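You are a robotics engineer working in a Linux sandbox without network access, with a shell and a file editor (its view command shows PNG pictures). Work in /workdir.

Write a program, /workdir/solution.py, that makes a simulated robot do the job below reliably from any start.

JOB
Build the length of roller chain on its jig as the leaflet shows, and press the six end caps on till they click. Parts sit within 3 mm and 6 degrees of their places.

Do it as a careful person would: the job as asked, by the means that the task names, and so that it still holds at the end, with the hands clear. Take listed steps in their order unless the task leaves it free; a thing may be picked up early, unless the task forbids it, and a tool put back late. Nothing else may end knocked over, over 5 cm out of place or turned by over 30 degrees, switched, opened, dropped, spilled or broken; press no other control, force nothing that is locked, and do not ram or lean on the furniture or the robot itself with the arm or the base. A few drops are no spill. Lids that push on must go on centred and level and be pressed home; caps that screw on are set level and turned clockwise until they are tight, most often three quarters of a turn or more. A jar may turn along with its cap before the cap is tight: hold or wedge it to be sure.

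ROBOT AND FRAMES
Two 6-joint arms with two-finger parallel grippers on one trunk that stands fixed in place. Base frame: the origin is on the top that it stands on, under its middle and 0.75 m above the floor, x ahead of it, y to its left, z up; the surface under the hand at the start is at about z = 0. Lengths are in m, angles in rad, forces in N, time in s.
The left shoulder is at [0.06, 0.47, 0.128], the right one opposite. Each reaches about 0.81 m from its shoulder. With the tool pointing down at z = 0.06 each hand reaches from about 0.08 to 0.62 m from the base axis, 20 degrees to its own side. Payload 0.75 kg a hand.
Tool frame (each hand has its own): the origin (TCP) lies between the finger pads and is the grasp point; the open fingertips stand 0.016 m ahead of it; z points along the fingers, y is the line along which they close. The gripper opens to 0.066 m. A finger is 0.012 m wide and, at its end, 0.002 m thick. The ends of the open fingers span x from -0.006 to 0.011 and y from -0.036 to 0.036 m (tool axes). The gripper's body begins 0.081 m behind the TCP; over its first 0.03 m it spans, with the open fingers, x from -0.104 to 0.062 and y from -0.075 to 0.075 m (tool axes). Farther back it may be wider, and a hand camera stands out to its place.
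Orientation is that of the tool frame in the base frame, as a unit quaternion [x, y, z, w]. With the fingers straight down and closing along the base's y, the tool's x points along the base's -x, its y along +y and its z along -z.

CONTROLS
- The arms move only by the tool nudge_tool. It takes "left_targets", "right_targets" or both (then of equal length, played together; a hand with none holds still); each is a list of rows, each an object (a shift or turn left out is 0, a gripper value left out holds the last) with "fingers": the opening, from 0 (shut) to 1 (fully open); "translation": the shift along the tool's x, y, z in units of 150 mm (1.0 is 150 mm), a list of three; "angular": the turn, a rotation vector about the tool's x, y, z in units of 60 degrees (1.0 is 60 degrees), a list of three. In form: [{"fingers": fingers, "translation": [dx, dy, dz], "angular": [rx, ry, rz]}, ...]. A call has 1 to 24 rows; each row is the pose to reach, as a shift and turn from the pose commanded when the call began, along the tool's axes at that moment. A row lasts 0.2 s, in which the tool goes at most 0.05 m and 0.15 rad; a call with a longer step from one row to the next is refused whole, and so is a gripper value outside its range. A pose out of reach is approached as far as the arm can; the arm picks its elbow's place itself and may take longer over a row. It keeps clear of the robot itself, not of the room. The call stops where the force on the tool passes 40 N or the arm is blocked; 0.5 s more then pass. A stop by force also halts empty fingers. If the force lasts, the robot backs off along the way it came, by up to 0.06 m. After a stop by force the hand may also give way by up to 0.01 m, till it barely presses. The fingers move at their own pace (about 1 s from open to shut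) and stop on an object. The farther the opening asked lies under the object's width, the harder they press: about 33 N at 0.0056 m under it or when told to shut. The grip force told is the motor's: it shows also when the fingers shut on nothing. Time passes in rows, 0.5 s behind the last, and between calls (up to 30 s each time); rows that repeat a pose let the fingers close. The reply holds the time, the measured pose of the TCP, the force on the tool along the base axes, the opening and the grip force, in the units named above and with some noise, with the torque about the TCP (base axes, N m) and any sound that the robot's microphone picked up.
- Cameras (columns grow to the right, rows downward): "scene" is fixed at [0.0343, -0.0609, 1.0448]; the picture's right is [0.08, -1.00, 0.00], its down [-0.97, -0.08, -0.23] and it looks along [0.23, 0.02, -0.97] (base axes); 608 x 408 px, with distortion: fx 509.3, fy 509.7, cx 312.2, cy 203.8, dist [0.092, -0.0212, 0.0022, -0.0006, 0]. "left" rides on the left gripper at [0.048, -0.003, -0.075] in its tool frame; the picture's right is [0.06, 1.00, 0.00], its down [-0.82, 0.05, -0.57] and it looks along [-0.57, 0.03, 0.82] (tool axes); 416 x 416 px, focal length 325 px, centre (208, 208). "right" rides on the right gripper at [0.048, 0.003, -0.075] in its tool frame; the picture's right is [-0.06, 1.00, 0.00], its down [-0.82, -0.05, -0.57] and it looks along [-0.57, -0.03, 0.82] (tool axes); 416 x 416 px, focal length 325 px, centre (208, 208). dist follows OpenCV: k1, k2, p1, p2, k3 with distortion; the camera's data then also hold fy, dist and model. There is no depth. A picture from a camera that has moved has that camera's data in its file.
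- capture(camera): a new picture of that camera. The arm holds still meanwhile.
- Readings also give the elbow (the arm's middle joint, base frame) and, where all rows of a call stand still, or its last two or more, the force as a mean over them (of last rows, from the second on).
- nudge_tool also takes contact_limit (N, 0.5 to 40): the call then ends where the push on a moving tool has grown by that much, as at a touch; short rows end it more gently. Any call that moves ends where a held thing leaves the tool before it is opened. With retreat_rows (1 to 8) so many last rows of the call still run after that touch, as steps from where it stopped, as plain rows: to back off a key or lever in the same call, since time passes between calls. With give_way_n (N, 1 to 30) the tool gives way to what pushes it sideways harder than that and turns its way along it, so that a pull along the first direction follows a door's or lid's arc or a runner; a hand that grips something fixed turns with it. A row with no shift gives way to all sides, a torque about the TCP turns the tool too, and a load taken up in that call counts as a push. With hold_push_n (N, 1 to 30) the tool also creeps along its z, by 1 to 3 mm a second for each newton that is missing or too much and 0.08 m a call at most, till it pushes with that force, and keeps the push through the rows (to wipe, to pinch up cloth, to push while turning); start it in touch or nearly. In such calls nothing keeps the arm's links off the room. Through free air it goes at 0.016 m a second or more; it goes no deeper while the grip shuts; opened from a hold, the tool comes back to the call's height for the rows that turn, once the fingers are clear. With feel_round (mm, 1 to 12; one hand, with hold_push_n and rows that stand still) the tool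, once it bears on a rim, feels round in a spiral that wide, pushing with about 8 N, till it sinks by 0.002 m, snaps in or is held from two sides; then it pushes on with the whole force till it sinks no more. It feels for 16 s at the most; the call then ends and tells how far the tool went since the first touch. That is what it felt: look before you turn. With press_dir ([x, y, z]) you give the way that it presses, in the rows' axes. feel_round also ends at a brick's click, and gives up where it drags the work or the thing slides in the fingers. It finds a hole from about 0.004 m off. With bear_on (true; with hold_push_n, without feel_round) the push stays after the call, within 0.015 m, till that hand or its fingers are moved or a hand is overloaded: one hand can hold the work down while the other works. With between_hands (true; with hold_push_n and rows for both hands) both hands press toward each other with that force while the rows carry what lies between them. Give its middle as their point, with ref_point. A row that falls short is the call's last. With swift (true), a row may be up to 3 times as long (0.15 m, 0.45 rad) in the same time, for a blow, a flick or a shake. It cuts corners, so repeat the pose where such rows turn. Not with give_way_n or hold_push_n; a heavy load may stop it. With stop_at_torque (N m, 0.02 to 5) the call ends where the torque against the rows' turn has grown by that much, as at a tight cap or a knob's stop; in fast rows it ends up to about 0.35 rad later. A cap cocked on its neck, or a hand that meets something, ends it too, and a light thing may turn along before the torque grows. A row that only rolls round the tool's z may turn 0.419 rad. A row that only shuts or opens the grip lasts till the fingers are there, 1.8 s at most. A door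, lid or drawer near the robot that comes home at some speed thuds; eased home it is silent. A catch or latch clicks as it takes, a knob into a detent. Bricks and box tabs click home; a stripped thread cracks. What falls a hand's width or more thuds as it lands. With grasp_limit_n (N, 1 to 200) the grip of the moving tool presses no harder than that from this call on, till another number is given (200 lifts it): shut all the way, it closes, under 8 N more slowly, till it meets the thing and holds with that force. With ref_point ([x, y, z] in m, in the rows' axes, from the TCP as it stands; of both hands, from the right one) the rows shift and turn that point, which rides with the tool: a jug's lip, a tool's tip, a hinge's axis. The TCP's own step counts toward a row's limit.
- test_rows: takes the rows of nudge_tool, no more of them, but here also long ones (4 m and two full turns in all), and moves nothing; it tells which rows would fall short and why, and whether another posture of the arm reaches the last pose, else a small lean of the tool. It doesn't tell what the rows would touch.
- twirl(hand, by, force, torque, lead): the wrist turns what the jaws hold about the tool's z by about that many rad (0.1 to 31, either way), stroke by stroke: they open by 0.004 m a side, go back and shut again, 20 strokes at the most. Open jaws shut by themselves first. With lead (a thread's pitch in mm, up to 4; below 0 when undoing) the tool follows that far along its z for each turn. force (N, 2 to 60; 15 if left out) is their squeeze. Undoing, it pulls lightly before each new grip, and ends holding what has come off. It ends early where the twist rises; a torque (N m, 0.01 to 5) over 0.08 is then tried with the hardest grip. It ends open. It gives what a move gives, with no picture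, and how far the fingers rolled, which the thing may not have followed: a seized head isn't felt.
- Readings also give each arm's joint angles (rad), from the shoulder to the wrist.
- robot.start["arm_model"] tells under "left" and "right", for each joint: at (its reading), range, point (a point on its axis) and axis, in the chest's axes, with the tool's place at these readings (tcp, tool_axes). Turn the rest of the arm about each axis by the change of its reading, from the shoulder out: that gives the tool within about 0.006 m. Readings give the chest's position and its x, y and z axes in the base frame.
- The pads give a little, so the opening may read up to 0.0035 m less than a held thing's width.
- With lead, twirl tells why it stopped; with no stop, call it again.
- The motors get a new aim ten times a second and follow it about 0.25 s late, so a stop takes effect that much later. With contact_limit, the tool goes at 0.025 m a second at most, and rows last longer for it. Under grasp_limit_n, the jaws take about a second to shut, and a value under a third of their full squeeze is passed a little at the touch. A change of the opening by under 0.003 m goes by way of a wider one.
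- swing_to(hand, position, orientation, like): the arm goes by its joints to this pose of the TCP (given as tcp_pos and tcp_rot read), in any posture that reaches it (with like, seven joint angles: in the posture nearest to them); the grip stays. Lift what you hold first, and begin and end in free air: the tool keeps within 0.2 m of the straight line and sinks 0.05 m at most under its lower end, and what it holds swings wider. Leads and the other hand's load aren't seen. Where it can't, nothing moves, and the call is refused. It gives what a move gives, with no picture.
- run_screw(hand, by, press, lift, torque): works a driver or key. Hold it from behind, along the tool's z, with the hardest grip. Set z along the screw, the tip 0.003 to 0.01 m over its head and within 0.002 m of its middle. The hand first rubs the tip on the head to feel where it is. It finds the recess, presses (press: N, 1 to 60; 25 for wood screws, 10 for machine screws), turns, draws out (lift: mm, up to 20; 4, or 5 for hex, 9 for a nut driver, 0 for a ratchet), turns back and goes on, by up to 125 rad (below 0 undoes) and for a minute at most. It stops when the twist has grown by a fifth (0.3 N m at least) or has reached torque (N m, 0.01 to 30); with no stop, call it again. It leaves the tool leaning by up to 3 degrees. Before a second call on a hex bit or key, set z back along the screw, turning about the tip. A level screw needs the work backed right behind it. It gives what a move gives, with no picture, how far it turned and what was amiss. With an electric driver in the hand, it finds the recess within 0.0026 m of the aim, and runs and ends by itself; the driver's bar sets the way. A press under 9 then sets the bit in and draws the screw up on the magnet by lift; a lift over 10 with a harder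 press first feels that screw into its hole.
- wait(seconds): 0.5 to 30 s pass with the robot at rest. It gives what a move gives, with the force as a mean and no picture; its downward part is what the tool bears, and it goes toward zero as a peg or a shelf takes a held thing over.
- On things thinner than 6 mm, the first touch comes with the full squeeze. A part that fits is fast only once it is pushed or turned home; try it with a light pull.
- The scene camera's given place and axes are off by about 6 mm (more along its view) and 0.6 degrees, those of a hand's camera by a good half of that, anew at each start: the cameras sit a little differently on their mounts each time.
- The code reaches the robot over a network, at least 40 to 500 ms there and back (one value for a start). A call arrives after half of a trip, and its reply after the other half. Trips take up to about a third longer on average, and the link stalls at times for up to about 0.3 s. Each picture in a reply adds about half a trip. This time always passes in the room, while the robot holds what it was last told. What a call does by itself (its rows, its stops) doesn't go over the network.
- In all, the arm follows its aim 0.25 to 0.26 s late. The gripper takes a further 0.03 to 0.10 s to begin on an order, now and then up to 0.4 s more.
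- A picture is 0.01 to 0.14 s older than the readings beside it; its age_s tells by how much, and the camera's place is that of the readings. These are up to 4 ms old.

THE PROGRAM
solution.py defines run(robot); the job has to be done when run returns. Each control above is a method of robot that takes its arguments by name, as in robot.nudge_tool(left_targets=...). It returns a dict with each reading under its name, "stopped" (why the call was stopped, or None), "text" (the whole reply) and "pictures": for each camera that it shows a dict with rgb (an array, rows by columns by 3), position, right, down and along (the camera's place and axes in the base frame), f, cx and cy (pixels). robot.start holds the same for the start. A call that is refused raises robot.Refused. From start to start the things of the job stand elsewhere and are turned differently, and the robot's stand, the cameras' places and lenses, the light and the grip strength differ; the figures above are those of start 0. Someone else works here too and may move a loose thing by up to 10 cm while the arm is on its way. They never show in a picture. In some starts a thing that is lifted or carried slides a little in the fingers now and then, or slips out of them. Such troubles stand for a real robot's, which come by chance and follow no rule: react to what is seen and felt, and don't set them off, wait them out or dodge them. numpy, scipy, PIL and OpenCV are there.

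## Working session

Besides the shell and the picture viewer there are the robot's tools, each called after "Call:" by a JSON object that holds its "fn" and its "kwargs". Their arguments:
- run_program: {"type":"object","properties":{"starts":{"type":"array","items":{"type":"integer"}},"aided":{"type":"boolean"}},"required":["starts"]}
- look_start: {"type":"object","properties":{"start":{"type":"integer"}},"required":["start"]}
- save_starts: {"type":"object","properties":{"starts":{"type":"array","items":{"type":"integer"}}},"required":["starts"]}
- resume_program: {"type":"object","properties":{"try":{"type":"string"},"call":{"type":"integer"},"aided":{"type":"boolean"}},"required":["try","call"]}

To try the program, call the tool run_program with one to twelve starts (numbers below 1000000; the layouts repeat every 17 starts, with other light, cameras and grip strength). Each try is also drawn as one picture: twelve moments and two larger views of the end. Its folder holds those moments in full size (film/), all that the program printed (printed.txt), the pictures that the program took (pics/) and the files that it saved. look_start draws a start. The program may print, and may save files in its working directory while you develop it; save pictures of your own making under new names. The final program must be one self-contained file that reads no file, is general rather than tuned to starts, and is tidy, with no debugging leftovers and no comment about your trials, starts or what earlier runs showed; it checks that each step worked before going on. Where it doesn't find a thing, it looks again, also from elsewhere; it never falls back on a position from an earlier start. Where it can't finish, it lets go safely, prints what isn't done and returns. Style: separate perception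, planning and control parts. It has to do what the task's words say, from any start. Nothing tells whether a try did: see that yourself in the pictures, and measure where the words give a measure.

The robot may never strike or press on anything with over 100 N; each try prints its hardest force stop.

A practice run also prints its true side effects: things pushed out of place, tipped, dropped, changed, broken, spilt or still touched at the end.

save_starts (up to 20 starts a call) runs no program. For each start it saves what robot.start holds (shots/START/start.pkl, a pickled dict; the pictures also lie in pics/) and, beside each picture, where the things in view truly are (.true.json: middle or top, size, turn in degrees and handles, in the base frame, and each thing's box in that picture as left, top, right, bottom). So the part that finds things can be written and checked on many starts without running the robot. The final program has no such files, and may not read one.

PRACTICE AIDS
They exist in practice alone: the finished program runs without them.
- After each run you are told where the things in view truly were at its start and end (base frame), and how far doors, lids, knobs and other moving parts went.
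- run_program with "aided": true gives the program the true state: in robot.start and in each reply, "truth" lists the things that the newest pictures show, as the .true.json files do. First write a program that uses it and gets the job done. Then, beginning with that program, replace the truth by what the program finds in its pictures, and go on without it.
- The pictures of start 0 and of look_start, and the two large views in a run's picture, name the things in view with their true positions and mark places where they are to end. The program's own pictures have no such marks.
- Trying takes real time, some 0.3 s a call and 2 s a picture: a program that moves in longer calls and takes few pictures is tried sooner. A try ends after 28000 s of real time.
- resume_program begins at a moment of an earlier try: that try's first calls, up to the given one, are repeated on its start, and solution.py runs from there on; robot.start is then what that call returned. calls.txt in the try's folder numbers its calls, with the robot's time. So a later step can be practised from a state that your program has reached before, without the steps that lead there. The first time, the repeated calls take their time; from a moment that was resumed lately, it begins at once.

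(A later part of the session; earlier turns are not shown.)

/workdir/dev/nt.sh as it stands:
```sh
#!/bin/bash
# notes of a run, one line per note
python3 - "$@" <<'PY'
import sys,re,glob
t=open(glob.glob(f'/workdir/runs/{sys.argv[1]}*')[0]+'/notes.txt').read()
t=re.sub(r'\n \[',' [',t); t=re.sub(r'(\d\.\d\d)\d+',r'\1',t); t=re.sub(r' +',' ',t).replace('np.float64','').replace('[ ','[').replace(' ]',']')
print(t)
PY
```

Call:
{"fn": "run_program", "kwargs": {"starts": [300,301,302,303,304,305,306,307,308,309,310,311]}}

```text
start 300: the program ran to its end; ended at 2072 s after 955 calls; force stops 0; side effects: none; picture: runs/034_start300/film.png
truly, at the start (base frame, m): pin link middle [0.408, 0.088, 0.073], turned 99.0 degrees; pin link middle [0.078, 0.299, 0.073], turned -71.0 degrees; pin link middle [0.344, 0.093, 0.073], turned -7.0 degrees; inner link middle [0.389, 0.218, 0.014], turned 169.0 degrees; inner link middle [0.374, 0.436, 0.007], turned -177.0 degrees; conveyor roller middle [0.315, -0.241, 0.07], turned -93.0 degrees; conveyor roller middle [0.311, -0.306, 0.07], turned -93.0 degrees; conveyor roller middle [0.308, -0.371, 0.07], turned -93.0 degrees; conveyor roller middle [0.375, -0.244, 0.07], turned -93.0 degrees; conveyor roller middle [0.371, -0.309, 0.07], turned -93.0 degrees; conveyor roller middle [0.368, -0.374, 0.07], turned -93.0 degrees; end cap middle [0.227, -0.148, 0.007], turned -134.0 degrees; end cap middle [0.21, -0.301, 0.023], turned -93.0 degrees; end cap middle [0.206, -0.366, 0.023], turned -93.0 degrees; end cap middle [0.26, -0.239, 0.023], turned -93.0 degrees; end cap middle [0.256, -0.303, 0.023], turned -93.0 degrees
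truly, at the end (base frame, m): pin link middle [0.26, -0.063, 0.084], turned 90.0 degrees; outer plate middle [0.26, 0.064, 0.037], turned -90.0 degrees; pin link middle [0.26, 0.064, 0.084], turned 90.0 degrees; outer plate middle [0.26, 0.0, 0.037], turned -90.0 degrees; pin link middle [0.26, 0.0, 0.084], turned 90.0 degrees; outer plate middle [0.26, -0.063, 0.037], turned -90.0 degrees; inner link middle [0.26, -0.031, 0.029], turned 90.0 degrees; inner link middle [0.26, 0.032, 0.029], turned 90.0 degrees; conveyor roller middle [0.26, 0.08, 0.092], turned -70.0 degrees; conveyor roller middle [0.26, 0.016, 0.092], turned -74.0 degrees; conveyor roller middle [0.26, -0.047, 0.092], turned 68.0 degrees; conveyor roller middle [0.26, 0.048, 0.092], turned 68.0 degrees; conveyor roller middle [0.26, -0.015, 0.092], turned -151.0 degrees; conveyor roller middle [0.26, -0.079, 0.092], turned -112.0 degrees; end cap middle [0.26, 0.08, 0.154], turned -179.0 degrees; end cap middle [0.26, 0.016, 0.154], turned 12.0 degrees
The chain is built.

start 301: the program ran to its end; ended at 1738 s after 953 calls; force stops 0; side effects: none; picture: runs/034_start301/film.png
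truly, at the start (base frame, m): pin link middle [0.361, 0.375, 0.073], turned -162.0 degrees; outer plate middle [0.166, 0.277, 0.025], turned -86.0 degrees; pin link middle [0.362, 0.01, 0.073], turned -62.0 degrees; outer plate middle [0.17, 0.208, 0.025], turned -86.0 degrees; pin link middle [0.212, -0.175, 0.073], turned 67.0 degrees; outer plate middle [0.174, 0.138, 0.025], turned -86.0 degrees; inner link middle [0.307, 0.082, 0.007], turned 159.0 degrees; inner link middle [0.114, 0.247, 0.007], turned -41.0 degrees; conveyor roller middle [0.299, -0.293, 0.07], turned -83.0 degrees; conveyor roller middle [0.307, -0.357, 0.07], turned -83.0 degrees; conveyor roller middle [0.314, -0.422, 0.07], turned -83.0 degrees; conveyor roller middle [0.359, -0.286, 0.07], turned -83.0 degrees; conveyor roller middle [0.366, -0.351, 0.07], turned -83.0 degrees; conveyor roller middle [0.374, -0.415, 0.07], turned -83.0 degrees; end cap middle [0.198, -0.305, 0.023], turned -83.0 degrees; end cap middle [0.206, -0.369, 0.023], turned -83.0 degrees
truly, at the end (base frame, m): pin link middle [0.26, -0.036, 0.084], turned -90.0 degrees; outer plate middle [0.26, -0.036, 0.037], turned 90.0 degrees; pin link middle [0.26, -0.164, 0.084], turned 90.0 degrees; outer plate middle [0.26, -0.1, 0.037], turned 90.0 degrees; pin link middle [0.26, -0.1, 0.084], turned 90.0 degrees; outer plate middle [0.26, -0.163, 0.037], turned -90.0 degrees; inner link middle [0.26, -0.132, 0.029], turned -90.0 degrees; inner link middle [0.26, -0.068, 0.029], turned 90.0 degrees; conveyor roller middle [0.26, -0.052, 0.092], turned 69.0 degrees; conveyor roller middle [0.26, -0.116, 0.092], turned 8.0 degrees; conveyor roller middle [0.26, -0.179, 0.092], turned -101.0 degrees; conveyor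 roller middle [0.26, -0.02, 0.092], turned 97.0 degrees; conveyor roller middle [0.26, -0.084, 0.092], turned 96.0 degrees; conveyor roller middle [0.26, -0.148, 0.092], turned -107.0 degrees; end cap middle [0.26, -0.052, 0.154], turned 70.0 degrees; end cap middle [0.26, -0.116, 0.154], turned 68.0 degrees
The chain is built.

start 302: the program ran to its end; ended at 1826 s after 923 calls; force stops 0; side effects: none; picture: runs/034_start302/film.png
truly, at the start (base frame, m): pin link middle [0.39, 0.091, 0.073], turned 16.0 degrees; outer plate middle [0.105, 0.254, 0.025], turned -71.0 degrees; pin link middle [0.401, 0.311, 0.073], turned 148.0 degrees; outer plate middle [0.128, 0.188, 0.025], turned -71.0 degrees; pin link middle [0.355, -0.159, 0.073], turned -2.0 degrees; outer plate middle [0.152, 0.122, 0.025], turned -71.0 degrees; inner link middle [0.391, 0.24, 0.007], turned -58.0 degrees; inner link middle [0.327, 0.009, 0.007], turned -100.0 degrees; conveyor roller middle [0.311, -0.306, 0.07], turned -108.0 degrees; conveyor roller middle [0.29, -0.368, 0.07], turned -108.0 degrees; conveyor roller middle [0.27, -0.429, 0.07], turned -108.0 degrees; conveyor roller middle [0.368, -0.324, 0.07], turned -108.0 degrees; conveyor roller middle [0.348, -0.386, 0.07], turned -108.0 degrees; conveyor roller middle [0.327, -0.448, 0.07], turned -108.0 degrees; end cap middle [0.214, -0.274, 0.023], turned -108.0 degrees; end cap middle [0.193, -0.336, 0.023], turned -108.0 degrees
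truly, at the end (base frame, m): pin link middle [0.26, -0.1, 0.084], turned -90.0 degrees; outer plate middle [0.26, -0.036, 0.037], turned 90.0 degrees; pin link middle [0.26, -0.036, 0.084], turned -90.0 degrees; outer plate middle [0.26, -0.1, 0.037], turned 90.0 degrees; pin link middle [0.26, -0.163, 0.084], turned -90.0 degrees; outer plate middle [0.26, -0.163, 0.037], turned -90.0 degrees; inner link middle [0.26, -0.068, 0.029], turned 90.0 degrees; inner link middle [0.26, -0.132, 0.029], turned 90.0 degrees; conveyor roller middle [0.26, -0.02, 0.092], turned -173.0 degrees; conveyor roller middle [0.26, -0.084, 0.092], turned 50.0 degrees; conveyor roller middle [0.26, -0.147, 0.092], turned -151.0 degrees; conveyor roller middle [0.26, -0.052, 0.092], turned -129.0 degrees; conveyor roller middle [0.261, -0.116, 0.092], turned 47.0 degrees; conveyor roller middle [0.26, -0.179, 0.092], turned 104.0 degrees; end cap middle [0.26, -0.02, 0.154], turned 144.0 degrees; end cap middle [0.26, -0.084, 0.154], turned 142.0 degrees
The chain is built.

start 303: the program ran to its end; ended at 1847 s after 1000 calls; force stops 0; side effects: none; picture: runs/034_start303/film.png
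truly, at the start (base frame, m): pin link middle [0.141, 0.291, 0.073], turned 30.0 degrees; outer plate middle [0.217, 0.45, 0.025], turned -90.0 degrees; pin link middle [0.383, 0.129, 0.073], turned 78.0 degrees; outer plate middle [0.217, 0.38, 0.025], turned -90.0 degrees; pin link middle [0.144, 0.209, 0.073], turned -116.0 degrees; outer plate middle [0.217, 0.31, 0.025], turned -90.0 degrees; inner link middle [0.319, 0.531, 0.007], turned 133.0 degrees; conveyor roller middle [0.312, -0.151, 0.07], turned -85.0 degrees; conveyor roller middle [0.317, -0.216, 0.07], turned -85.0 degrees; conveyor roller middle [0.323, -0.28, 0.07], turned -85.0 degrees; conveyor roller middle [0.371, -0.146, 0.07], turned -85.0 degrees; conveyor roller middle [0.377, -0.21, 0.07], turned -85.0 degrees; conveyor roller middle [0.382, -0.275, 0.07], turned -85.0 degrees; end cap middle [0.21, -0.16, 0.023], turned -85.0 degrees; end cap middle [0.215, -0.224, 0.023], turned -85.0 degrees; end cap middle [0.221, -0.289, 0.023], turned -85.0 degrees
truly, at the end (base frame, m): pin link middle [0.26, 0.164, 0.084], turned 90.0 degrees; outer plate middle [0.26, 0.164, 0.037], turned 90.0 degrees; pin link middle [0.26, 0.037, 0.084], turned 90.0 degrees; outer plate middle [0.26, 0.1, 0.037], turned -89.0 degrees; pin link middle [0.26, 0.1, 0.084], turned -90.0 degrees; outer plate middle [0.26, 0.037, 0.037], turned -90.0 degrees; inner link middle [0.26, 0.069, 0.029], turned -91.0 degrees; inner link middle [0.26, 0.132, 0.029], turned -90.0 degrees; conveyor roller middle [0.26, 0.148, 0.092], turned -127.0 degrees; conveyor roller middle [0.26, 0.084, 0.092], turned -89.0 degrees; conveyor roller middle [0.26, 0.021, 0.092], turned 95.0 degrees; conveyor roller middle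 [0.26, 0.18, 0.092], turned -82.0 degrees; conveyor roller middle [0.26, 0.116, 0.092], turned -90.0 degrees; conveyor roller middle [0.26, 0.053, 0.092], turned 90.0 degrees; end cap middle [0.26, 0.148, 0.154], turned -91.0 degrees; end cap middle [0.26, 0.084, 0.154], turned 20.0 degrees
The chain is built.

start 304: the program ran to its end; ended at 1944 s after 1043 calls; force stops 0; side effects: none; picture: runs/034_start304/film.png
truly, at the start (base frame, m): pin link middle [0.305, 0.424, 0.073], turned -121.0 degrees; outer plate middle [0.212, 0.33, 0.025], turned -90.0 degrees; pin link middle [0.394, -0.019, 0.073], turned -142.0 degrees; outer plate middle [0.212, 0.26, 0.025], turned -90.0 degrees; pin link middle [0.406, 0.312, 0.073], turned -51.0 degrees; outer plate middle [0.211, 0.19, 0.025], turned -90.0 degrees; inner link middle [0.195, 0.028, 0.007], turned -62.0 degrees; inner link middle [0.31, -0.013, 0.007], turned 92.0 degrees; conveyor roller middle [0.303, -0.267, 0.07], turned -106.0 degrees; conveyor roller middle [0.285, -0.329, 0.07], turned -106.0 degrees; conveyor roller middle [0.267, -0.392, 0.07], turned -106.0 degrees; conveyor roller middle [0.36, -0.283, 0.07], turned -106.0 degrees; conveyor roller middle [0.343, -0.346, 0.07], turned -106.0 degrees; conveyor roller middle [0.325, -0.408, 0.07], turned -106.0 degrees; end cap middle [0.205, -0.239, 0.023], turned -106.0 degrees; end cap middle [0.187, -0.301, 0.023], turned -106.0 degrees
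truly, at the end (base frame, m): pin link middle [0.26, 0.064, 0.084], turned -90.0 degrees; outer plate middle [0.26, 0.064, 0.037], turned 90.0 degrees; outer plate middle [0.26, 0.0, 0.037], turned 90.0 degrees; inner link middle [0.26, 0.032, 0.029], turned -90.0 degrees; inner link middle [0.26, -0.031, 0.029], turned -90.0 degrees; conveyor roller middle [0.26, 0.08, 0.092], turned 175.0 degrees; conveyor roller middle [0.26, 0.016, 0.092], turned 2.0 degrees; conveyor roller middle [0.26, -0.047, 0.092], turned -10.0 degrees; conveyor roller middle [0.26, 0.048, 0.092], turned 120.0 degrees; conveyor roller middle [0.26, -0.016, 0.092], turned -14.0 degrees; conveyor roller middle [0.26, -0.079, 0.092], turned 65.0 degrees; end cap middle [0.26, 0.048, 0.154], turned 38.0 degrees; end cap middle [0.26, 0.016, 0.154], turned -166.0 degrees; end cap middle [0.26, -0.047, 0.154], turned 144.0 degrees; end cap middle [0.26, 0.08, 0.154], turned -138.0 degrees; end cap middle [0.26, -0.016, 0.154], turned -78.0 degrees
Setback: the end cap is not as it seemed
The chain is built.

start 305: the program ran to its end; ended at 1881 s after 900 calls; force stops 0; side effects: none; picture: runs/034_start305/film.png
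truly, at the start (base frame, m): pin link middle [0.099, 0.184, 0.073], turned -146.0 degrees; outer plate middle [0.202, 0.28, 0.025], turned -90.0 degrees; pin link middle [0.409, 0.001, 0.073], turned 141.0 degrees; outer plate middle [0.202, 0.21, 0.025], turned -90.0 degrees; pin link middle [0.416, 0.225, 0.073], turned -63.0 degrees; outer plate middle [0.203, 0.14, 0.025], turned -90.0 degrees; inner link middle [0.191, 0.346, 0.007], turned 146.0 degrees; inner link middle [0.149, -0.118, 0.007], turned 25.0 degrees; conveyor roller middle [0.272, -0.329, 0.07], turned -68.0 degrees; conveyor roller middle [0.297, -0.389, 0.07], turned -68.0 degrees; conveyor roller middle [0.321, -0.449, 0.07], turned -68.0 degrees; conveyor roller middle [0.327, -0.306, 0.07], turned -68.0 degrees; conveyor roller middle [0.352, -0.366, 0.07], turned -68.0 degrees; conveyor roller middle [0.377, -0.426, 0.07], turned -68.0 degrees; end cap middle [0.178, -0.368, 0.023], turned -68.0 degrees; end cap middle [0.202, -0.428, 0.023], turned -68.0 degrees
truly, at the end (base frame, m): pin link middle [0.26, -0.1, 0.084], turned 90.0 degrees; outer plate middle [0.26, -0.037, 0.037], turned 90.0 degrees; pin link middle [0.26, -0.164, 0.084], turned 90.0 degrees; outer plate middle [0.26, -0.1, 0.037], turned 90.0 degrees; pin link middle [0.26, -0.036, 0.084], turned 90.0 degrees; outer plate middle [0.26, -0.163, 0.037], turned -90.0 degrees; inner link middle [0.26, -0.068, 0.029], turned -90.0 degrees; inner link middle [0.26, -0.132, 0.029], turned 90.0 degrees; conveyor roller middle [0.26, -0.052, 0.092], turned 109.0 degrees; conveyor roller middle [0.26, -0.116, 0.092], turned -67.0 degrees; conveyor roller middle [0.26, -0.18, 0.092], turned 69.0 degrees; conveyor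 roller middle [0.259, -0.021, 0.092], turned -90.0 degrees; conveyor roller middle [0.26, -0.084, 0.092], turned -91.0 degrees; conveyor roller middle [0.261, -0.148, 0.092], turned 135.0 degrees; end cap middle [0.26, -0.052, 0.154], turned -179.0 degrees; end cap middle [0.26, -0.116, 0.154], turned -179.0 degrees
The chain is built.

start 306: the program ran to its end; ended at 3172 s after 1370 calls; force stops 0; side effects: none; picture: runs/034_start306/film.png
truly, at the start (base frame, m): pin link middle [0.425, 0.288, 0.073], turned -9.0 degrees; outer plate middle [0.132, 0.271, 0.025], turned -78.0 degrees; pin link middle [0.433, 0.144, 0.073], turned 50.0 degrees; outer plate middle [0.146, 0.202, 0.025], turned -78.0 degrees; pin link middle [0.374, -0.101, 0.073], turned 12.0 degrees; outer plate middle [0.161, 0.134, 0.025], turned -78.0 degrees; inner link middle [0.216, 0.083, 0.008], turned 177.0 degrees; inner link middle [0.323, -0.176, 0.007], turned -31.0 degrees; conveyor roller middle [0.273, -0.332, 0.07], turned -75.0 degrees; conveyor roller middle [0.29, -0.395, 0.07], turned -75.0 degrees; conveyor roller middle [0.307, -0.457, 0.07], turned -75.0 degrees; conveyor roller middle [0.331, -0.316, 0.07], turned -75.0 degrees; conveyor roller middle [0.348, -0.379, 0.07], turned -75.0 degrees; conveyor roller middle [0.365, -0.442, 0.07], turned -75.0 degrees; end cap middle [0.175, -0.358, 0.023], turned -75.0 degrees; end cap middle [0.192, -0.421, 0.023], turned -75.0 degrees
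truly, at the end (base frame, m): outer plate middle [0.26, -0.036, 0.037], turned 90.0 degrees; pin link middle [0.26, -0.036, 0.084], turned 90.0 degrees; outer plate middle [0.26, -0.1, 0.037], turned 90.0 degrees; outer plate middle [0.26, -0.163, 0.037], turned -90.0 degrees; inner link middle [0.26, -0.068, 0.029], turned 90.0 degrees; inner link middle [0.26, -0.131, 0.029], turned -90.0 degrees; conveyor roller middle [0.261, -0.052, 0.092], turned -140.0 degrees; conveyor roller middle [0.261, -0.115, 0.092], turned 54.0 degrees; conveyor roller middle [0.26, -0.179, 0.092], turned 97.0 degrees; conveyor roller middle [0.26, -0.02, 0.092], turned -85.0 degrees; conveyor roller middle [0.26, -0.084, 0.092], turned -153.0 degrees; conveyor roller middle [0.26, -0.147, 0.092], turned 84.0 degrees; end cap middle [0.26, -0.02, 0.154], turned 115.0 degrees; end cap middle [0.26, -0.116, 0.154], turned 168.0 degrees; end cap middle [0.26, -0.179, 0.154], turned -146.0 degrees; end cap middle [0.26, -0.052, 0.154], turned 165.0 degrees
Setback: the fingers do not get down to the inner link
Setback: the inner link lies badly in the fingers
Setback: the end cap is not as it seemed
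The chain is built.

start 307: the program ran to its end; ended at 1876 s after 978 calls; force stops 0; side effects: none; picture: runs/034_start307/film.png
truly, at the start (base frame, m): pin link middle [0.249, 0.333, 0.073], turned -91.0 degrees; outer plate middle [0.214, 0.228, 0.025], turned -89.0 degrees; pin link middle [0.392, 0.167, 0.073], turned 76.0 degrees; outer plate middle [0.215, 0.158, 0.025], turned -89.0 degrees; pin link middle [0.18, 0.353, 0.073], turned -97.0 degrees; outer plate middle [0.215, 0.088, 0.025], turned -89.0 degrees; inner link middle [0.384, -0.073, 0.007], turned -138.0 degrees; inner link middle [0.122, 0.012, 0.007], turned -137.0 degrees; conveyor roller middle [0.33, -0.3, 0.07], turned -89.0 degrees; conveyor roller middle [0.331, -0.365, 0.07], turned -89.0 degrees; conveyor roller middle [0.332, -0.43, 0.07], turned -89.0 degrees; conveyor roller middle [0.39, -0.3, 0.07], turned -89.0 degrees; conveyor roller middle [0.391, -0.365, 0.07], turned -89.0 degrees; conveyor roller middle [0.392, -0.43, 0.07], turned -89.0 degrees; end cap middle [0.228, -0.302, 0.023], turned -89.0 degrees; end cap middle [0.229, -0.367, 0.023], turned -89.0 degrees
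truly, at the end (base frame, m): pin link middle [0.26, -0.1, 0.084], turned 90.0 degrees; outer plate middle [0.26, -0.036, 0.037], turned -90.0 degrees; pin link middle [0.26, -0.036, 0.084], turned 90.0 degrees; outer plate middle [0.26, -0.1, 0.037], turned -90.0 degrees; pin link middle [0.26, -0.163, 0.084], turned 90.0 degrees; outer plate middle [0.26, -0.163, 0.037], turned -90.0 degrees; inner link middle [0.26, -0.131, 0.029], turned 90.0 degrees; inner link middle [0.26, -0.068, 0.029], turned 90.0 degrees; conveyor roller middle [0.26, -0.052, 0.092], turned 69.0 degrees; conveyor roller middle [0.26, -0.115, 0.092], turned 30.0 degrees; conveyor roller middle [0.26, -0.179, 0.092], turned -96.0 degrees; conveyor roller middle [0.26, -0.02, 0.092], turned 179.0 degrees; conveyor roller middle [0.261, -0.084, 0.092], turned -143.0 degrees; conveyor roller middle [0.26, -0.147, 0.092], turned 90.0 degrees; end cap middle [0.26, -0.052, 0.154], turned -161.0 degrees; end cap middle [0.26, -0.116, 0.154], turned 134.0 degrees
The chain is built.

start 308: the program ran to its end; ended at 2329 s after 1123 calls; force stops 0; side effects: none; picture: runs/034_start308/film.png
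truly, at the start (base frame, m): pin link middle [0.502, 0.122, 0.006], turned 71.0 degrees; outer plate middle [0.241, 0.233, 0.025], turned -89.0 degrees; pin link middle [0.35, -0.1, 0.073], turned 19.0 degrees; outer plate middle [0.241, 0.163, 0.025], turned -89.0 degrees; pin link middle [0.16, 0.291, 0.073], turned 51.0 degrees; outer plate middle [0.242, 0.093, 0.025], turned -89.0 degrees; inner link middle [0.148, -0.099, 0.007], turned 170.0 degrees; conveyor roller middle [0.338, -0.359, 0.07], turned -108.0 degrees; conveyor roller middle [0.317, -0.42, 0.07], turned -108.0 degrees; conveyor roller middle [0.296, -0.482, 0.07], turned -108.0 degrees; conveyor roller middle [0.395, -0.378, 0.07], turned -108.0 degrees; conveyor roller middle [0.374, -0.439, 0.07], turned -108.0 degrees; conveyor roller middle [0.353, -0.501, 0.07], turned -108.0 degrees; end cap middle [0.229, -0.247, 0.007], turned 37.0 degrees; end cap middle [0.22, -0.388, 0.023], turned -108.0 degrees; end cap middle [0.2, -0.45, 0.023], turned -108.0 degrees
truly, at the end (base frame, m): pin link middle [0.26, -0.1, 0.084], turned 90.0 degrees; outer plate middle [0.26, -0.036, 0.037], turned -90.0 degrees; pin link middle [0.26, -0.164, 0.084], turned -90.0 degrees; outer plate middle [0.26, -0.1, 0.037], turned 90.0 degrees; pin link middle [0.26, -0.036, 0.084], turned -90.0 degrees; outer plate middle [0.261, -0.163, 0.037], turned -90.0 degrees; inner link middle [0.26, -0.068, 0.029], turned 90.0 degrees; inner link middle [0.26, -0.132, 0.029], turned -89.0 degrees; conveyor roller middle [0.26, -0.02, 0.092], turned 69.0 degrees; conveyor roller middle [0.26, -0.084, 0.092], turned -112.0 degrees; conveyor roller middle [0.26, -0.147, 0.092], turned 58.0 degrees; conveyor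 roller middle [0.26, -0.052, 0.092], turned 69.0 degrees; conveyor roller middle [0.26, -0.115, 0.092], turned -88.0 degrees; conveyor roller middle [0.26, -0.179, 0.092], turned 45.0 degrees; end cap middle [0.26, -0.02, 0.154], turned 36.0 degrees; end cap middle [0.26, -0.084, 0.154], turned 94.0 degrees
Setback: the inner link is not as it seemed
The chain is built.

start 309: the program ran to its end; ended at 2060 s after 1044 calls; force stops 0; side effects: none; picture: runs/034_start309/film.png
truly, at the start (base frame, m): pin link middle [0.425, 0.119, 0.073], turned -102.0 degrees; outer plate middle [0.206, 0.273, 0.025], turned -82.0 degrees; pin link middle [0.106, 0.31, 0.073], turned -20.0 degrees; outer plate middle [0.216, 0.204, 0.025], turned -82.0 degrees; pin link middle [0.127, -0.093, 0.073], turned -119.0 degrees; outer plate middle [0.227, 0.135, 0.025], turned -82.0 degrees; inner link middle [0.168, 0.213, 0.007], turned -67.0 degrees; inner link middle [0.39, -0.174, 0.007], turned -60.0 degrees; conveyor roller middle [0.313, -0.333, 0.07], turned -82.0 degrees; conveyor roller middle [0.323, -0.398, 0.07], turned -82.0 degrees; conveyor roller middle [0.332, -0.462, 0.07], turned -82.0 degrees; conveyor roller middle [0.373, -0.324, 0.07], turned -82.0 degrees; conveyor roller middle [0.382, -0.389, 0.07], turned -82.0 degrees; conveyor roller middle [0.392, -0.453, 0.07], turned -82.0 degrees; end cap middle [0.212, -0.348, 0.023], turned -82.0 degrees; end cap middle [0.222, -0.412, 0.023], turned -82.0 degrees
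truly, at the end (base frame, m): pin link middle [0.26, -0.036, 0.084], turned -90.0 degrees; outer plate middle [0.26, -0.036, 0.037], turned 90.0 degrees; pin link middle [0.26, -0.1, 0.084], turned -90.0 degrees; pin link middle [0.26, -0.163, 0.084], turned 90.0 degrees; inner link middle [0.26, -0.068, 0.029], turned -90.0 degrees; inner link middle [0.26, -0.131, 0.029], turned -90.0 degrees; conveyor roller middle [0.26, -0.052, 0.092], turned 46.0 degrees; conveyor roller middle [0.26, -0.115, 0.092], turned 82.0 degrees; conveyor roller middle [0.26, -0.179, 0.092], turned -75.0 degrees; conveyor roller middle [0.26, -0.02, 0.092], turned -64.0 degrees; conveyor roller middle [0.26, -0.084, 0.092], turned 67.0 degrees; conveyor roller middle [0.26, -0.147, 0.092], turned 93.0 degrees; end cap middle [0.26, -0.052, 0.154], turned 138.0 degrees; end cap middle [0.26, -0.116, 0.154], turned 127.0 degrees; end cap middle [0.26, -0.179, 0.154], turned 71.0 degrees; end cap middle [0.26, -0.02, 0.154], turned 41.0 degrees
Setback: the end cap is not as it seemed
The chain is built.

start 310: the program ran to its end; ended at 1765 s after 970 calls; force stops 0; side effects: none; picture: runs/034_start310/film.png
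truly, at the start (base frame, m): pin link middle [0.406, 0.344, 0.073], turned 3.0 degrees; outer plate middle [0.215, 0.424, 0.025], turned -92.0 degrees; pin link middle [0.071, 0.202, 0.073], turned -37.0 degrees; outer plate middle [0.212, 0.354, 0.025], turned -92.0 degrees; pin link middle [0.163, 0.147, 0.073], turned 139.0 degrees; outer plate middle [0.21, 0.284, 0.025], turned -92.0 degrees; inner link middle [0.379, 0.132, 0.007], turned 159.0 degrees; conveyor roller middle [0.256, -0.144, 0.07], turned -105.0 degrees; conveyor roller middle [0.239, -0.207, 0.07], turned -105.0 degrees; conveyor roller middle [0.223, -0.269, 0.07], turned -105.0 degrees; conveyor roller middle [0.314, -0.16, 0.07], turned -105.0 degrees; conveyor roller middle [0.297, -0.222, 0.07], turned -105.0 degrees; conveyor roller middle [0.28, -0.285, 0.07], turned -105.0 degrees; end cap middle [0.158, -0.117, 0.023], turned -105.0 degrees; end cap middle [0.141, -0.18, 0.023], turned -105.0 degrees; end cap middle [0.124, -0.243, 0.023], turned -105.0 degrees
truly, at the end (base frame, m): pin link middle [0.26, 0.164, 0.084], turned -90.0 degrees; outer plate middle [0.26, 0.163, 0.037], turned 90.0 degrees; pin link middle [0.26, 0.1, 0.084], turned -90.0 degrees; outer plate middle [0.26, 0.1, 0.037], turned 90.0 degrees; pin link middle [0.26, 0.037, 0.084], turned 90.0 degrees; outer plate middle [0.26, 0.037, 0.037], turned 90.0 degrees; inner link middle [0.26, 0.068, 0.029], turned -90.0 degrees; inner link middle [0.26, 0.132, 0.029], turned 90.0 degrees; conveyor roller middle [0.26, 0.179, 0.092], turned 142.0 degrees; conveyor roller middle [0.26, 0.116, 0.092], turned -48.0 degrees; conveyor roller middle [0.26, 0.053, 0.092], turned 94.0 degrees; conveyor roller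 middle [0.26, 0.148, 0.092], turned -105.0 degrees; conveyor roller middle [0.26, 0.084, 0.092], turned 155.0 degrees; conveyor roller middle [0.261, 0.021, 0.092], turned -39.0 degrees; end cap middle [0.26, 0.179, 0.154], turned -102.0 degrees; end cap middle [0.26, 0.116, 0.154], turned -60.0 degrees
The chain is built.

start 311: the program ran to its end; ended at 2241 s after 1058 calls; force stops 0; side effects: none; picture: runs/034_start311/film.png
truly, at the start (base frame, m): pin link middle [0.382, 0.288, 0.073], turned -89.0 degrees; outer plate middle [0.207, 0.227, 0.025], turned -95.0 degrees; pin link middle [0.391, -0.038, 0.073], turned 57.0 degrees; outer plate middle [0.201, 0.157, 0.025], turned -95.0 degrees; pin link middle [0.096, 0.067, 0.073], turned -100.0 degrees; outer plate middle [0.195, 0.088, 0.025], turned -95.0 degrees; inner link middle [0.292, 0.326, 0.007], turned 78.0 degrees; inner link middle [0.163, 0.278, 0.007], turned 117.0 degrees; conveyor roller middle [0.295, -0.282, 0.07], turned -92.0 degrees; conveyor roller middle [0.292, -0.347, 0.07], turned -92.0 degrees; conveyor roller middle [0.29, -0.412, 0.07], turned -92.0 degrees; conveyor roller middle [0.355, -0.284, 0.07], turned -92.0 degrees; conveyor roller middle [0.352, -0.349, 0.07], turned -92.0 degrees; conveyor roller middle [0.35, -0.414, 0.07], turned -92.0 degrees; end cap middle [0.205, -0.229, 0.007], turned 50.0 degrees; end cap middle [0.191, -0.343, 0.023], turned -92.0 degrees
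truly, at the end (base frame, m): pin link middle [0.26, -0.036, 0.084], turned -90.0 degrees; outer plate middle [0.26, -0.036, 0.037], turned 90.0 degrees; pin link middle [0.26, -0.163, 0.084], turned 90.0 degrees; outer plate middle [0.26, -0.099, 0.037], turned 90.0 degrees; pin link middle [0.26, -0.1, 0.084], turned 90.0 degrees; outer plate middle [0.26, -0.163, 0.037], turned -90.0 degrees; inner link middle [0.26, -0.068, 0.029], turned -90.0 degrees; inner link middle [0.26, -0.132, 0.029], turned 90.0 degrees; conveyor roller middle [0.26, -0.02, 0.092], turned -119.0 degrees; conveyor roller middle [0.261, -0.084, 0.092], turned 42.0 degrees; conveyor roller middle [0.261, -0.147, 0.092], turned 40.0 degrees; conveyor roller middle [0.26, -0.052, 0.092], turned 41.0 degrees; conveyor roller middle [0.261, -0.116, 0.092], turned 66.0 degrees; conveyor roller middle [0.26, -0.179, 0.092], turned 64.0 degrees; end cap middle [0.26, -0.02, 0.154], turned -130.0 degrees; end cap middle [0.26, -0.084, 0.154], turned 74.0 degrees
Setback: the end cap is not as it seemed
The chain is built.
```

```bash
cd /workdir; ls runs/034_start300 runs/034_start300/film; ls runs/034_start300/pics | tail -4; python -c "
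from PIL import Image; import glob
for f in sorted(glob.glob('runs/034_start300/film/*.png'))[-3:]+['runs/034_start300/film.png']: print(f,Image.open(f).size)"; tail -3 runs/034_start300/calls.txt | cut -c1-200
```

```text
runs/034_start300:
calls.txt
film
film.png
pics
printed.txt
solution.py

runs/034_start300/film:
00_0s.png
01_62s.png
02_104s.png
03_187s.png
04_275s.png
05_499s.png
06_689s.png
07_1001s.png
08_1170s.png
09_1448s.png
10_1695s.png
11_2072s.png
988_right.json
988_right.png
998_right.json
998_right.png
runs/034_start300/film/09_1448s.png (640, 400)
runs/034_start300/film/10_1695s.png (640, 400)
runs/034_start300/film/11_2072s.png (640, 400)
runs/034_start300/film.png (1280, 1000)
953 2062.8 s nudge_tool
954 2068.4 s nudge_tool
955 2071.3 s nudge_tool
```

View /workdir/runs/034_start306/film.png

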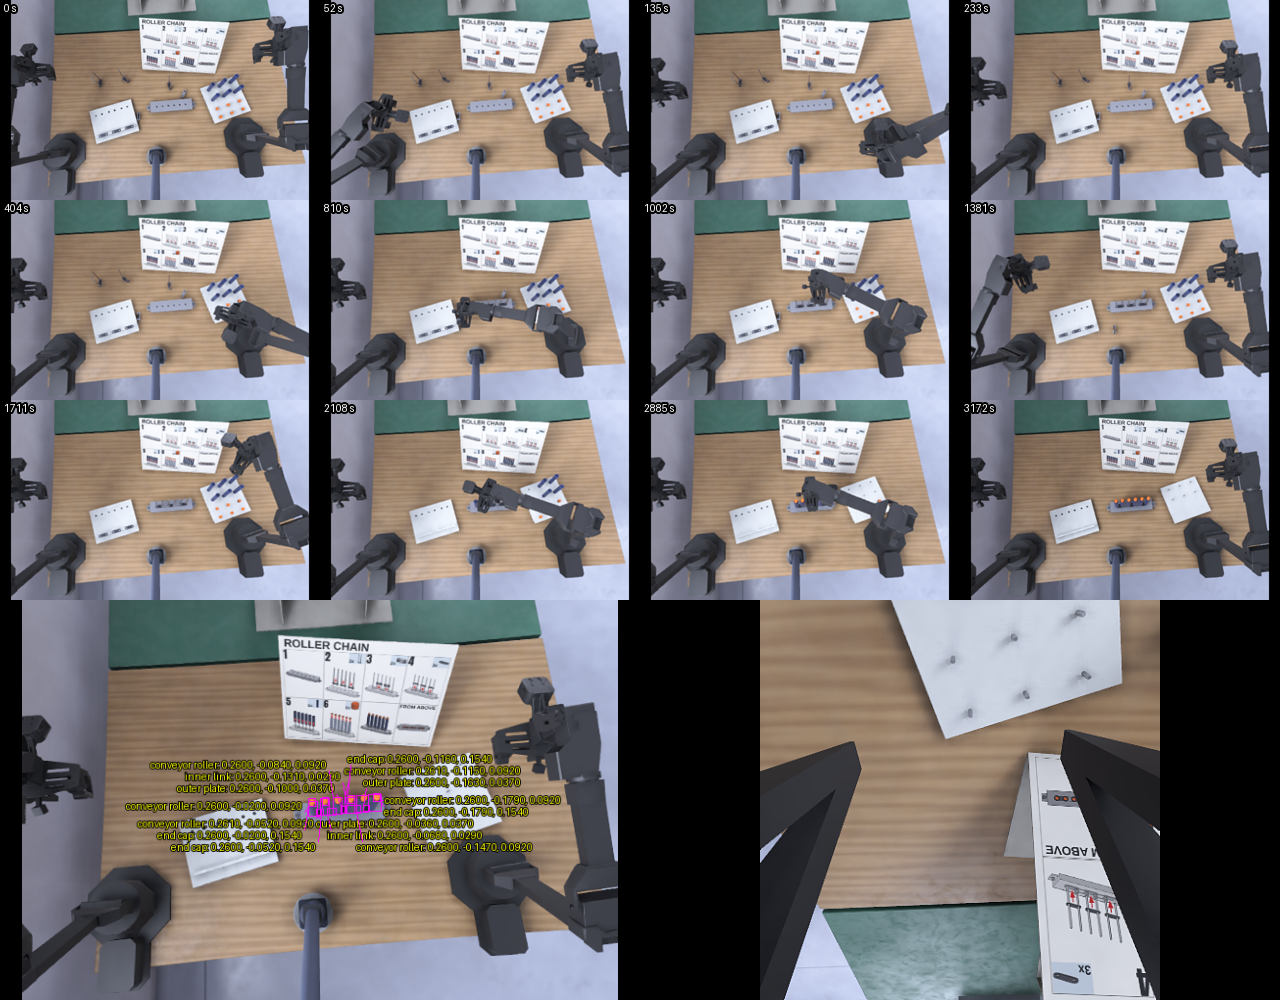

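```bash
cd /workdir; cat > dev/ends.py <<'EOF'
import sys,glob,os,cv2,numpy as np
ims=[]
for run in sorted(glob.glob('/workdir/runs/%s_*'%sys.argv[1])):
    fs=sorted(glob.glob(run+'/pics/*.png'),key=lambda f:int(os.path.basename(f).split('_')[0]))[-6:]
    best=None
    for f in fs[-2:]:
        im=cv2.imread(f); b,g,r=[im[...,i].astype(float) for i in range(3)]; m=((r>1.7*g)&(r>2.5*b)&(r>110)).astype(np.uint8)
        n,_,st,_=cv2.connectedComponentsWithStats(m); k=(st[1:,4]>120).sum()
        if best is None or k>=best[0]: best=(k,im)
    im=best[1].copy(); cv2.putText(im,run[-3:],(4,20),0,0.7,(0,0,255),2); ims.append(im)
while len(ims)%4: ims.append(np.zeros_like(ims[0]))
cv2.imwrite('/tmp/a.png',np.vstack([np.hstack(ims[i:i+4]) for i in range(0,len(ims),4)]))
EOF
python dev/ends.py 034
```

```text
(no output)
```

View /tmp/a.png

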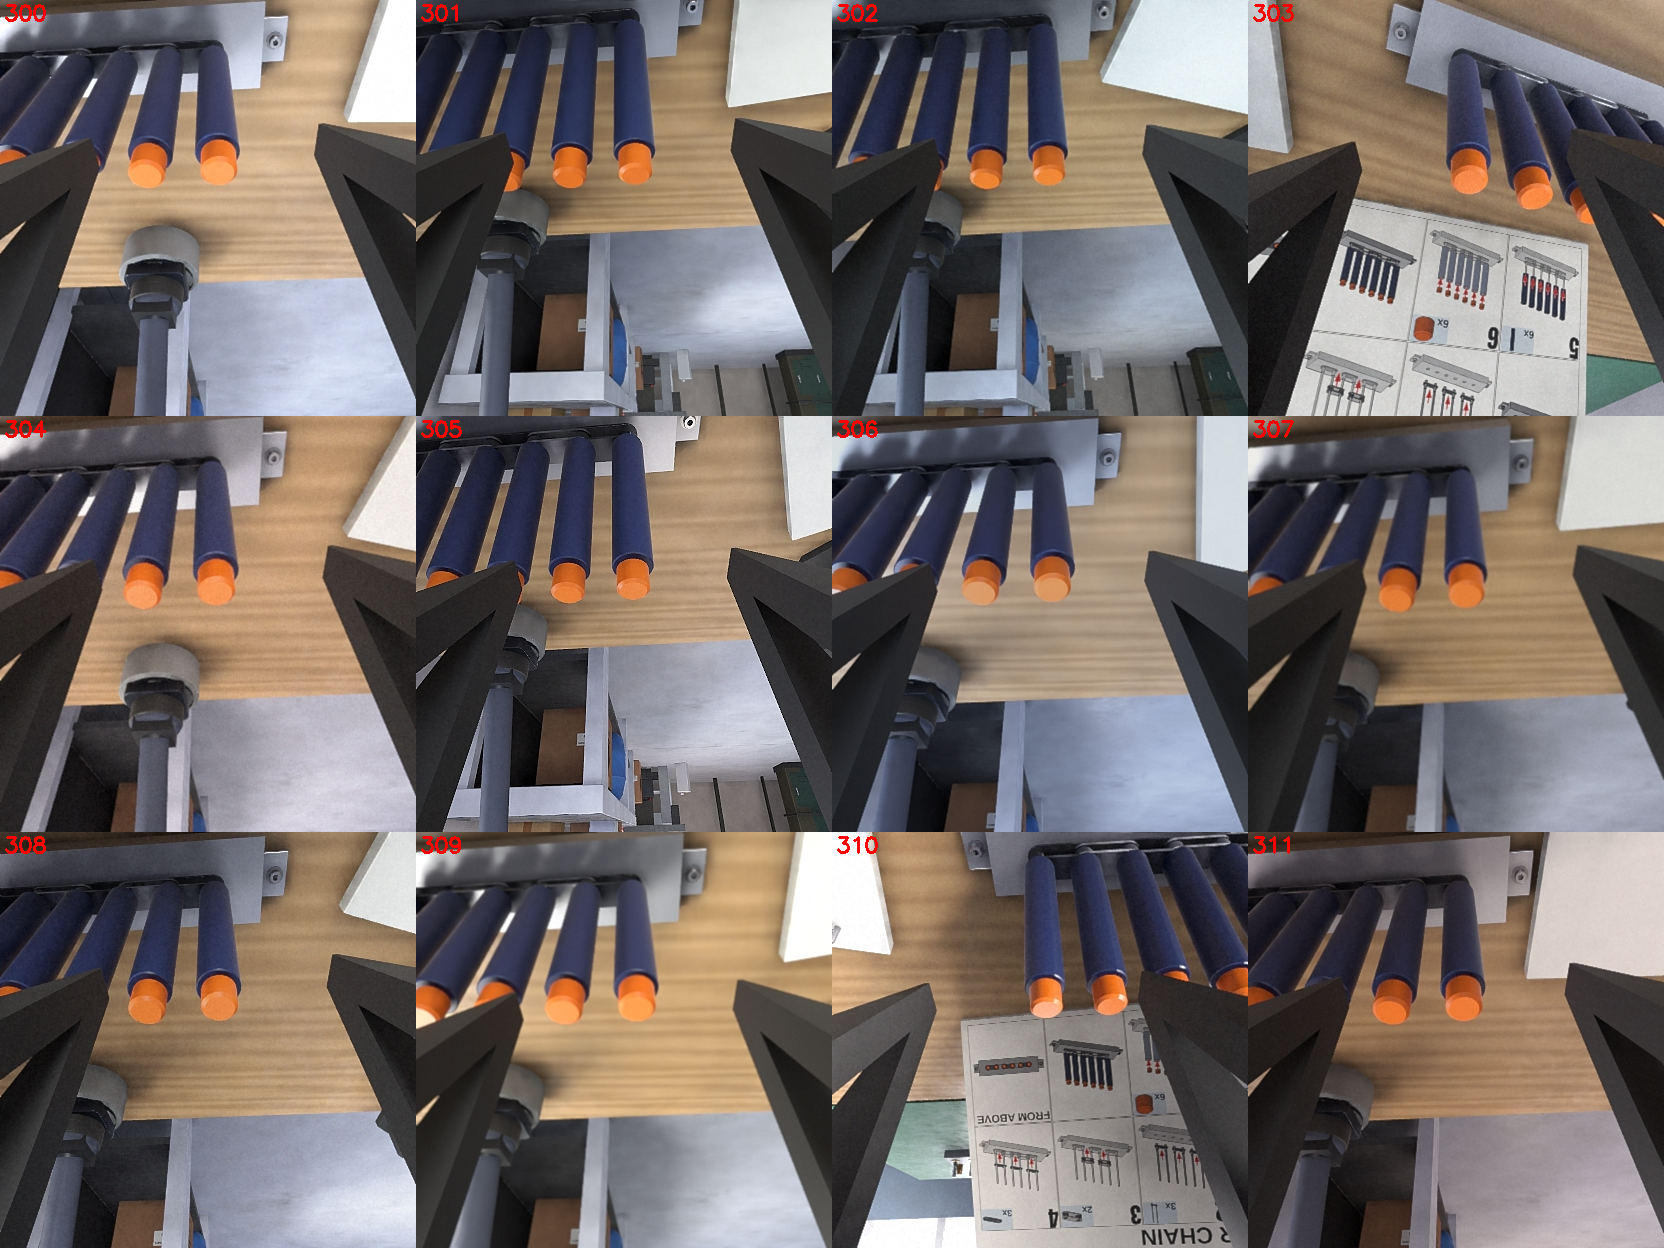

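```bash
cd /workdir; cat > dev/ends2.py <<'EOF'
import sys,glob,os,cv2,numpy as np
ims=[]
for run in sorted(glob.glob('/workdir/runs/%s_*'%sys.argv[1])):
    im=cv2.imread(sorted(glob.glob(run+'/film/*.png'))[-1])
    b,g,r=[im[...,i].astype(float) for i in range(3)]; m=(b>1.5*r)&(b>1.4*g)&(b>50); m[:160]=0; m[260:]=0; m[:,:200]=0; m[:,450:]=0
    y,x=np.nonzero(m); cx,cy=(int(np.median(x)),int(np.median(y))) if len(x) else (320,200)
    c=cv2.resize(im[cy-35:cy+35,cx-65:cx+65],None,fx=3,fy=3,interpolation=cv2.INTER_CUBIC); cv2.putText(c,run[-3:],(4,20),0,0.7,(0,0,255),2); ims.append(c)
while len(ims)%4: ims.append(np.zeros_like(ims[0]))
cv2.imwrite('/tmp/a.png',np.vstack([np.hstack(ims[i:i+4]) for i in range(0,len(ims),4)]))
EOF
python dev/ends2.py 034
```

```text
(no output)
```

View /tmp/a.png

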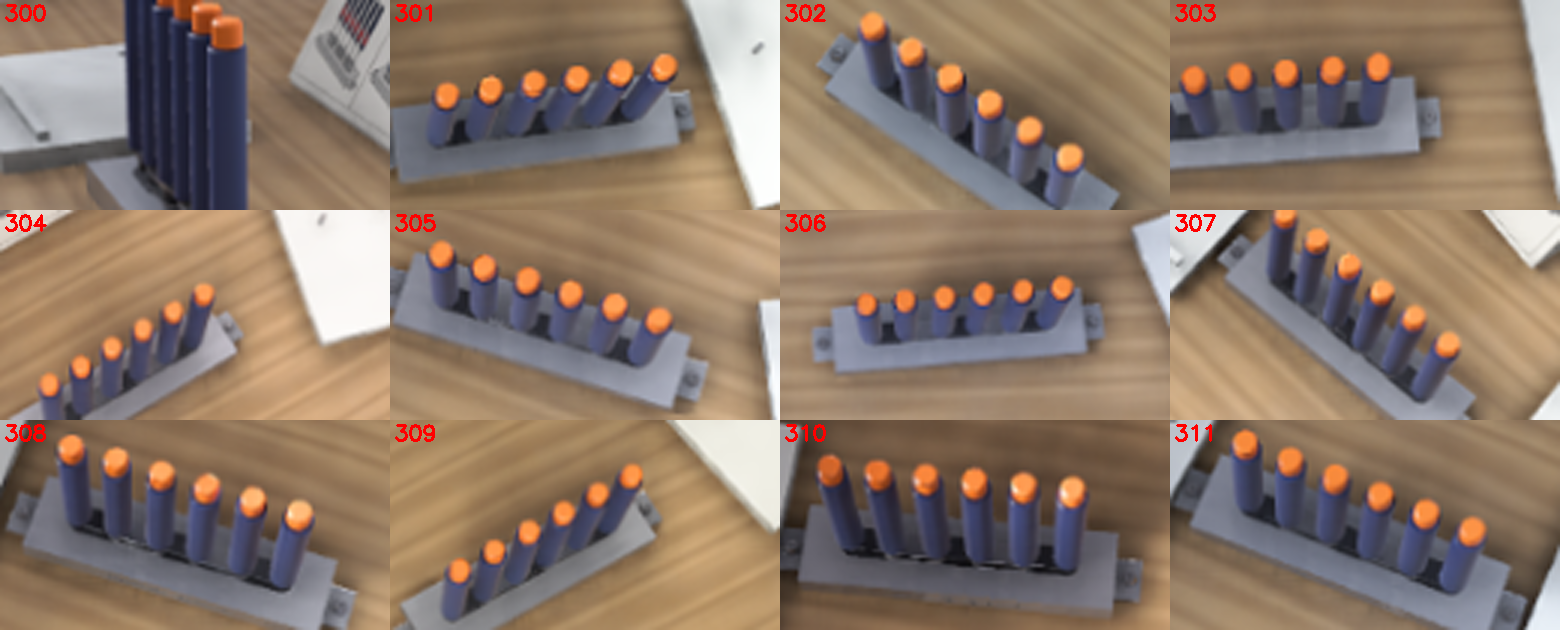

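```bash
cd /workdir; python - <<'EOF'
import cv2,glob,numpy as np
ims=[cv2.imread(sorted(glob.glob('runs/034_start%d/film/*.png'%n))[-1]) for n in (300,303)]
cv2.imwrite('/tmp/a.png',np.hstack(ims))
EOF
cp /tmp/final_034.py /workdir/dev/final_034.py
```

```text
(no output)
```

View /tmp/a.png

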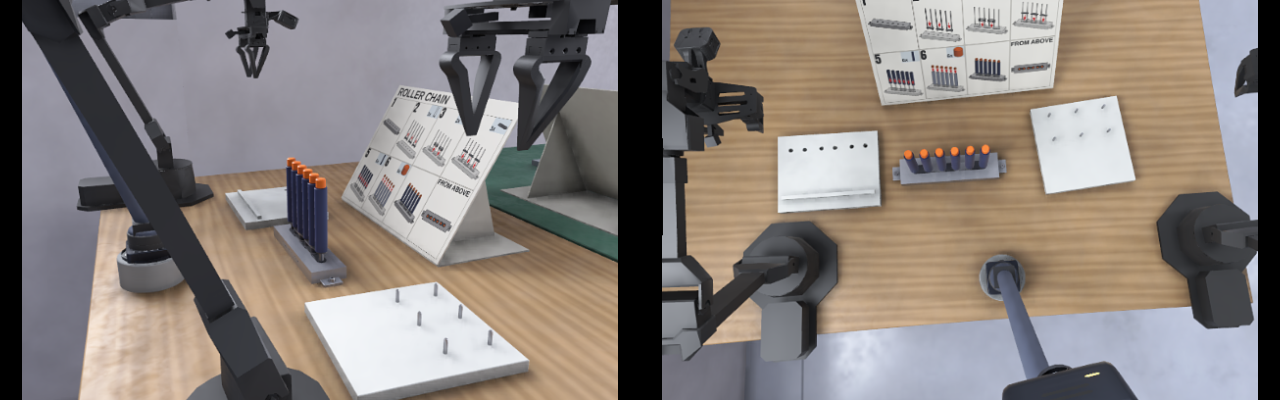

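```bash
cd /workdir; dev/nt.sh 029_start187 | awk -F'[# ]' '$2>=440 && $2<=720' | cut -c1-170; for r in 024_start153 025_start 022_start136; do ls -d runs/${r}* 2>/dev/null | head -0; done; for d in runs/02[2459]_*; do n=${d##*start}; if [ $((n%17)) = 0 ]; then echo $d; grep -h "SETBACK" $d/notes.txt; fi; done
```

```text
#440 dip [[0.4 -0.4 -4.8] [0.4 -0.4 -5.4]]
#442 in hand 0.74 [0.5 -0.1 0.1 -0.4 1.4 -0.1]
#442 enter [[0.6 -0.2 -8.] [0.6 -0.2 -8.8]]
#443 slid 1.82 [0.3 0.2 1.5]
#451 seat pin link 3 0.67 0.67 0.5
#455 side 0.5 [-0.1 -0.1 1.4 -0. -0.5 -0.1]
#455 MOVE inner link 1 right 2.5 [217.4 82.3 7.7] slot w 47.4 lean 55 at [0. 0. 7.] deep 13.5
#459 close 0.59 0.72 93 [-0.2 0.4 -0.9 -0.6 0.6 -0.1]
#472 settled [1.7 2.1 8.1]
#475 settled [0.5 2.2 7.7]
#483 settled [0.5 1.6 6.8]
#483 SETBACK the fingers do not get down to the inner link
#557 found [0, 2, 3, 6, 6] 2
#562 seat pin link 1 0.69 0.69 0.5
#567 seat pin link 2 0.69 0.69 0.5
#572 seat pin link 3 0.67 0.67 0.5
#578 side 0.56 [-0.3 -0. 0.1 -0. 0.4 0.1]
#578 MOVE inner link 1 left 3.1 [217.6 81.3 8.2] slot w 47.4 lean 55 at [0. 0. 7.] deep 13.5
#581 close 0.59 0.75 94 [-0.3 -1.2 -0.5 -0.4 -0. 0.1]
#588 settled [-0.2 0.2 -0.2]
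#589 take miss [-0.2 0.1 -0.3] open 46.1
#594 in hand 0.74 [-0.7 -0.1 4.1 -0.6 4.4 -0.1]
#594 SETBACK the inner link lies badly in the fingers
#598 in hand 0.78 [-0. -0.1 2.8 -0.7 4.7 -0.4]
#675 found [0, 2, 3, 6, 6] 2
#680 seat pin link 1 0.69 0.69 0.5
#685 seat pin link 2 0.69 0.69 0.5
#690 seat pin link 3 0.66 0.66 0.5
#694 side 0.56 [0.5 -0.5 -0. 0.2 0.4 -0.]
#694 MOVE inner link 1 right 2.1 [141.4 1.8 8.7] slot w 47.4 lean 65 at [0. 0. 7.] deep 11.5
#698 close 0.57 0.65 59 [0.1 0.2 -0. 0.3 -0.1 0.]
#704 settled [1.2 0.6 1.6]
#712 settled [-0.6 0. 0.]
#713 take miss [-1.5 0.1 -0.] open 46.1
#718 in hand 0.77 [-2.6 0.2 4. -0.3 -0.6 -0.6]
runs/022_start136
#314 SETBACK the fingers do not get down to the inner link
runs/024_start153
#310 SETBACK the fingers do not get down to the inner link
#1087 SETBACK the end cap is not where it was
runs/029_start187
#188 SETBACK injected drop
#483 SETBACK the fingers do not get down to the inner link
#594 SETBACK the inner link lies badly in the fingers
#892 SETBACK injected drop
#1006 SETBACK something has moved: outer plate
```

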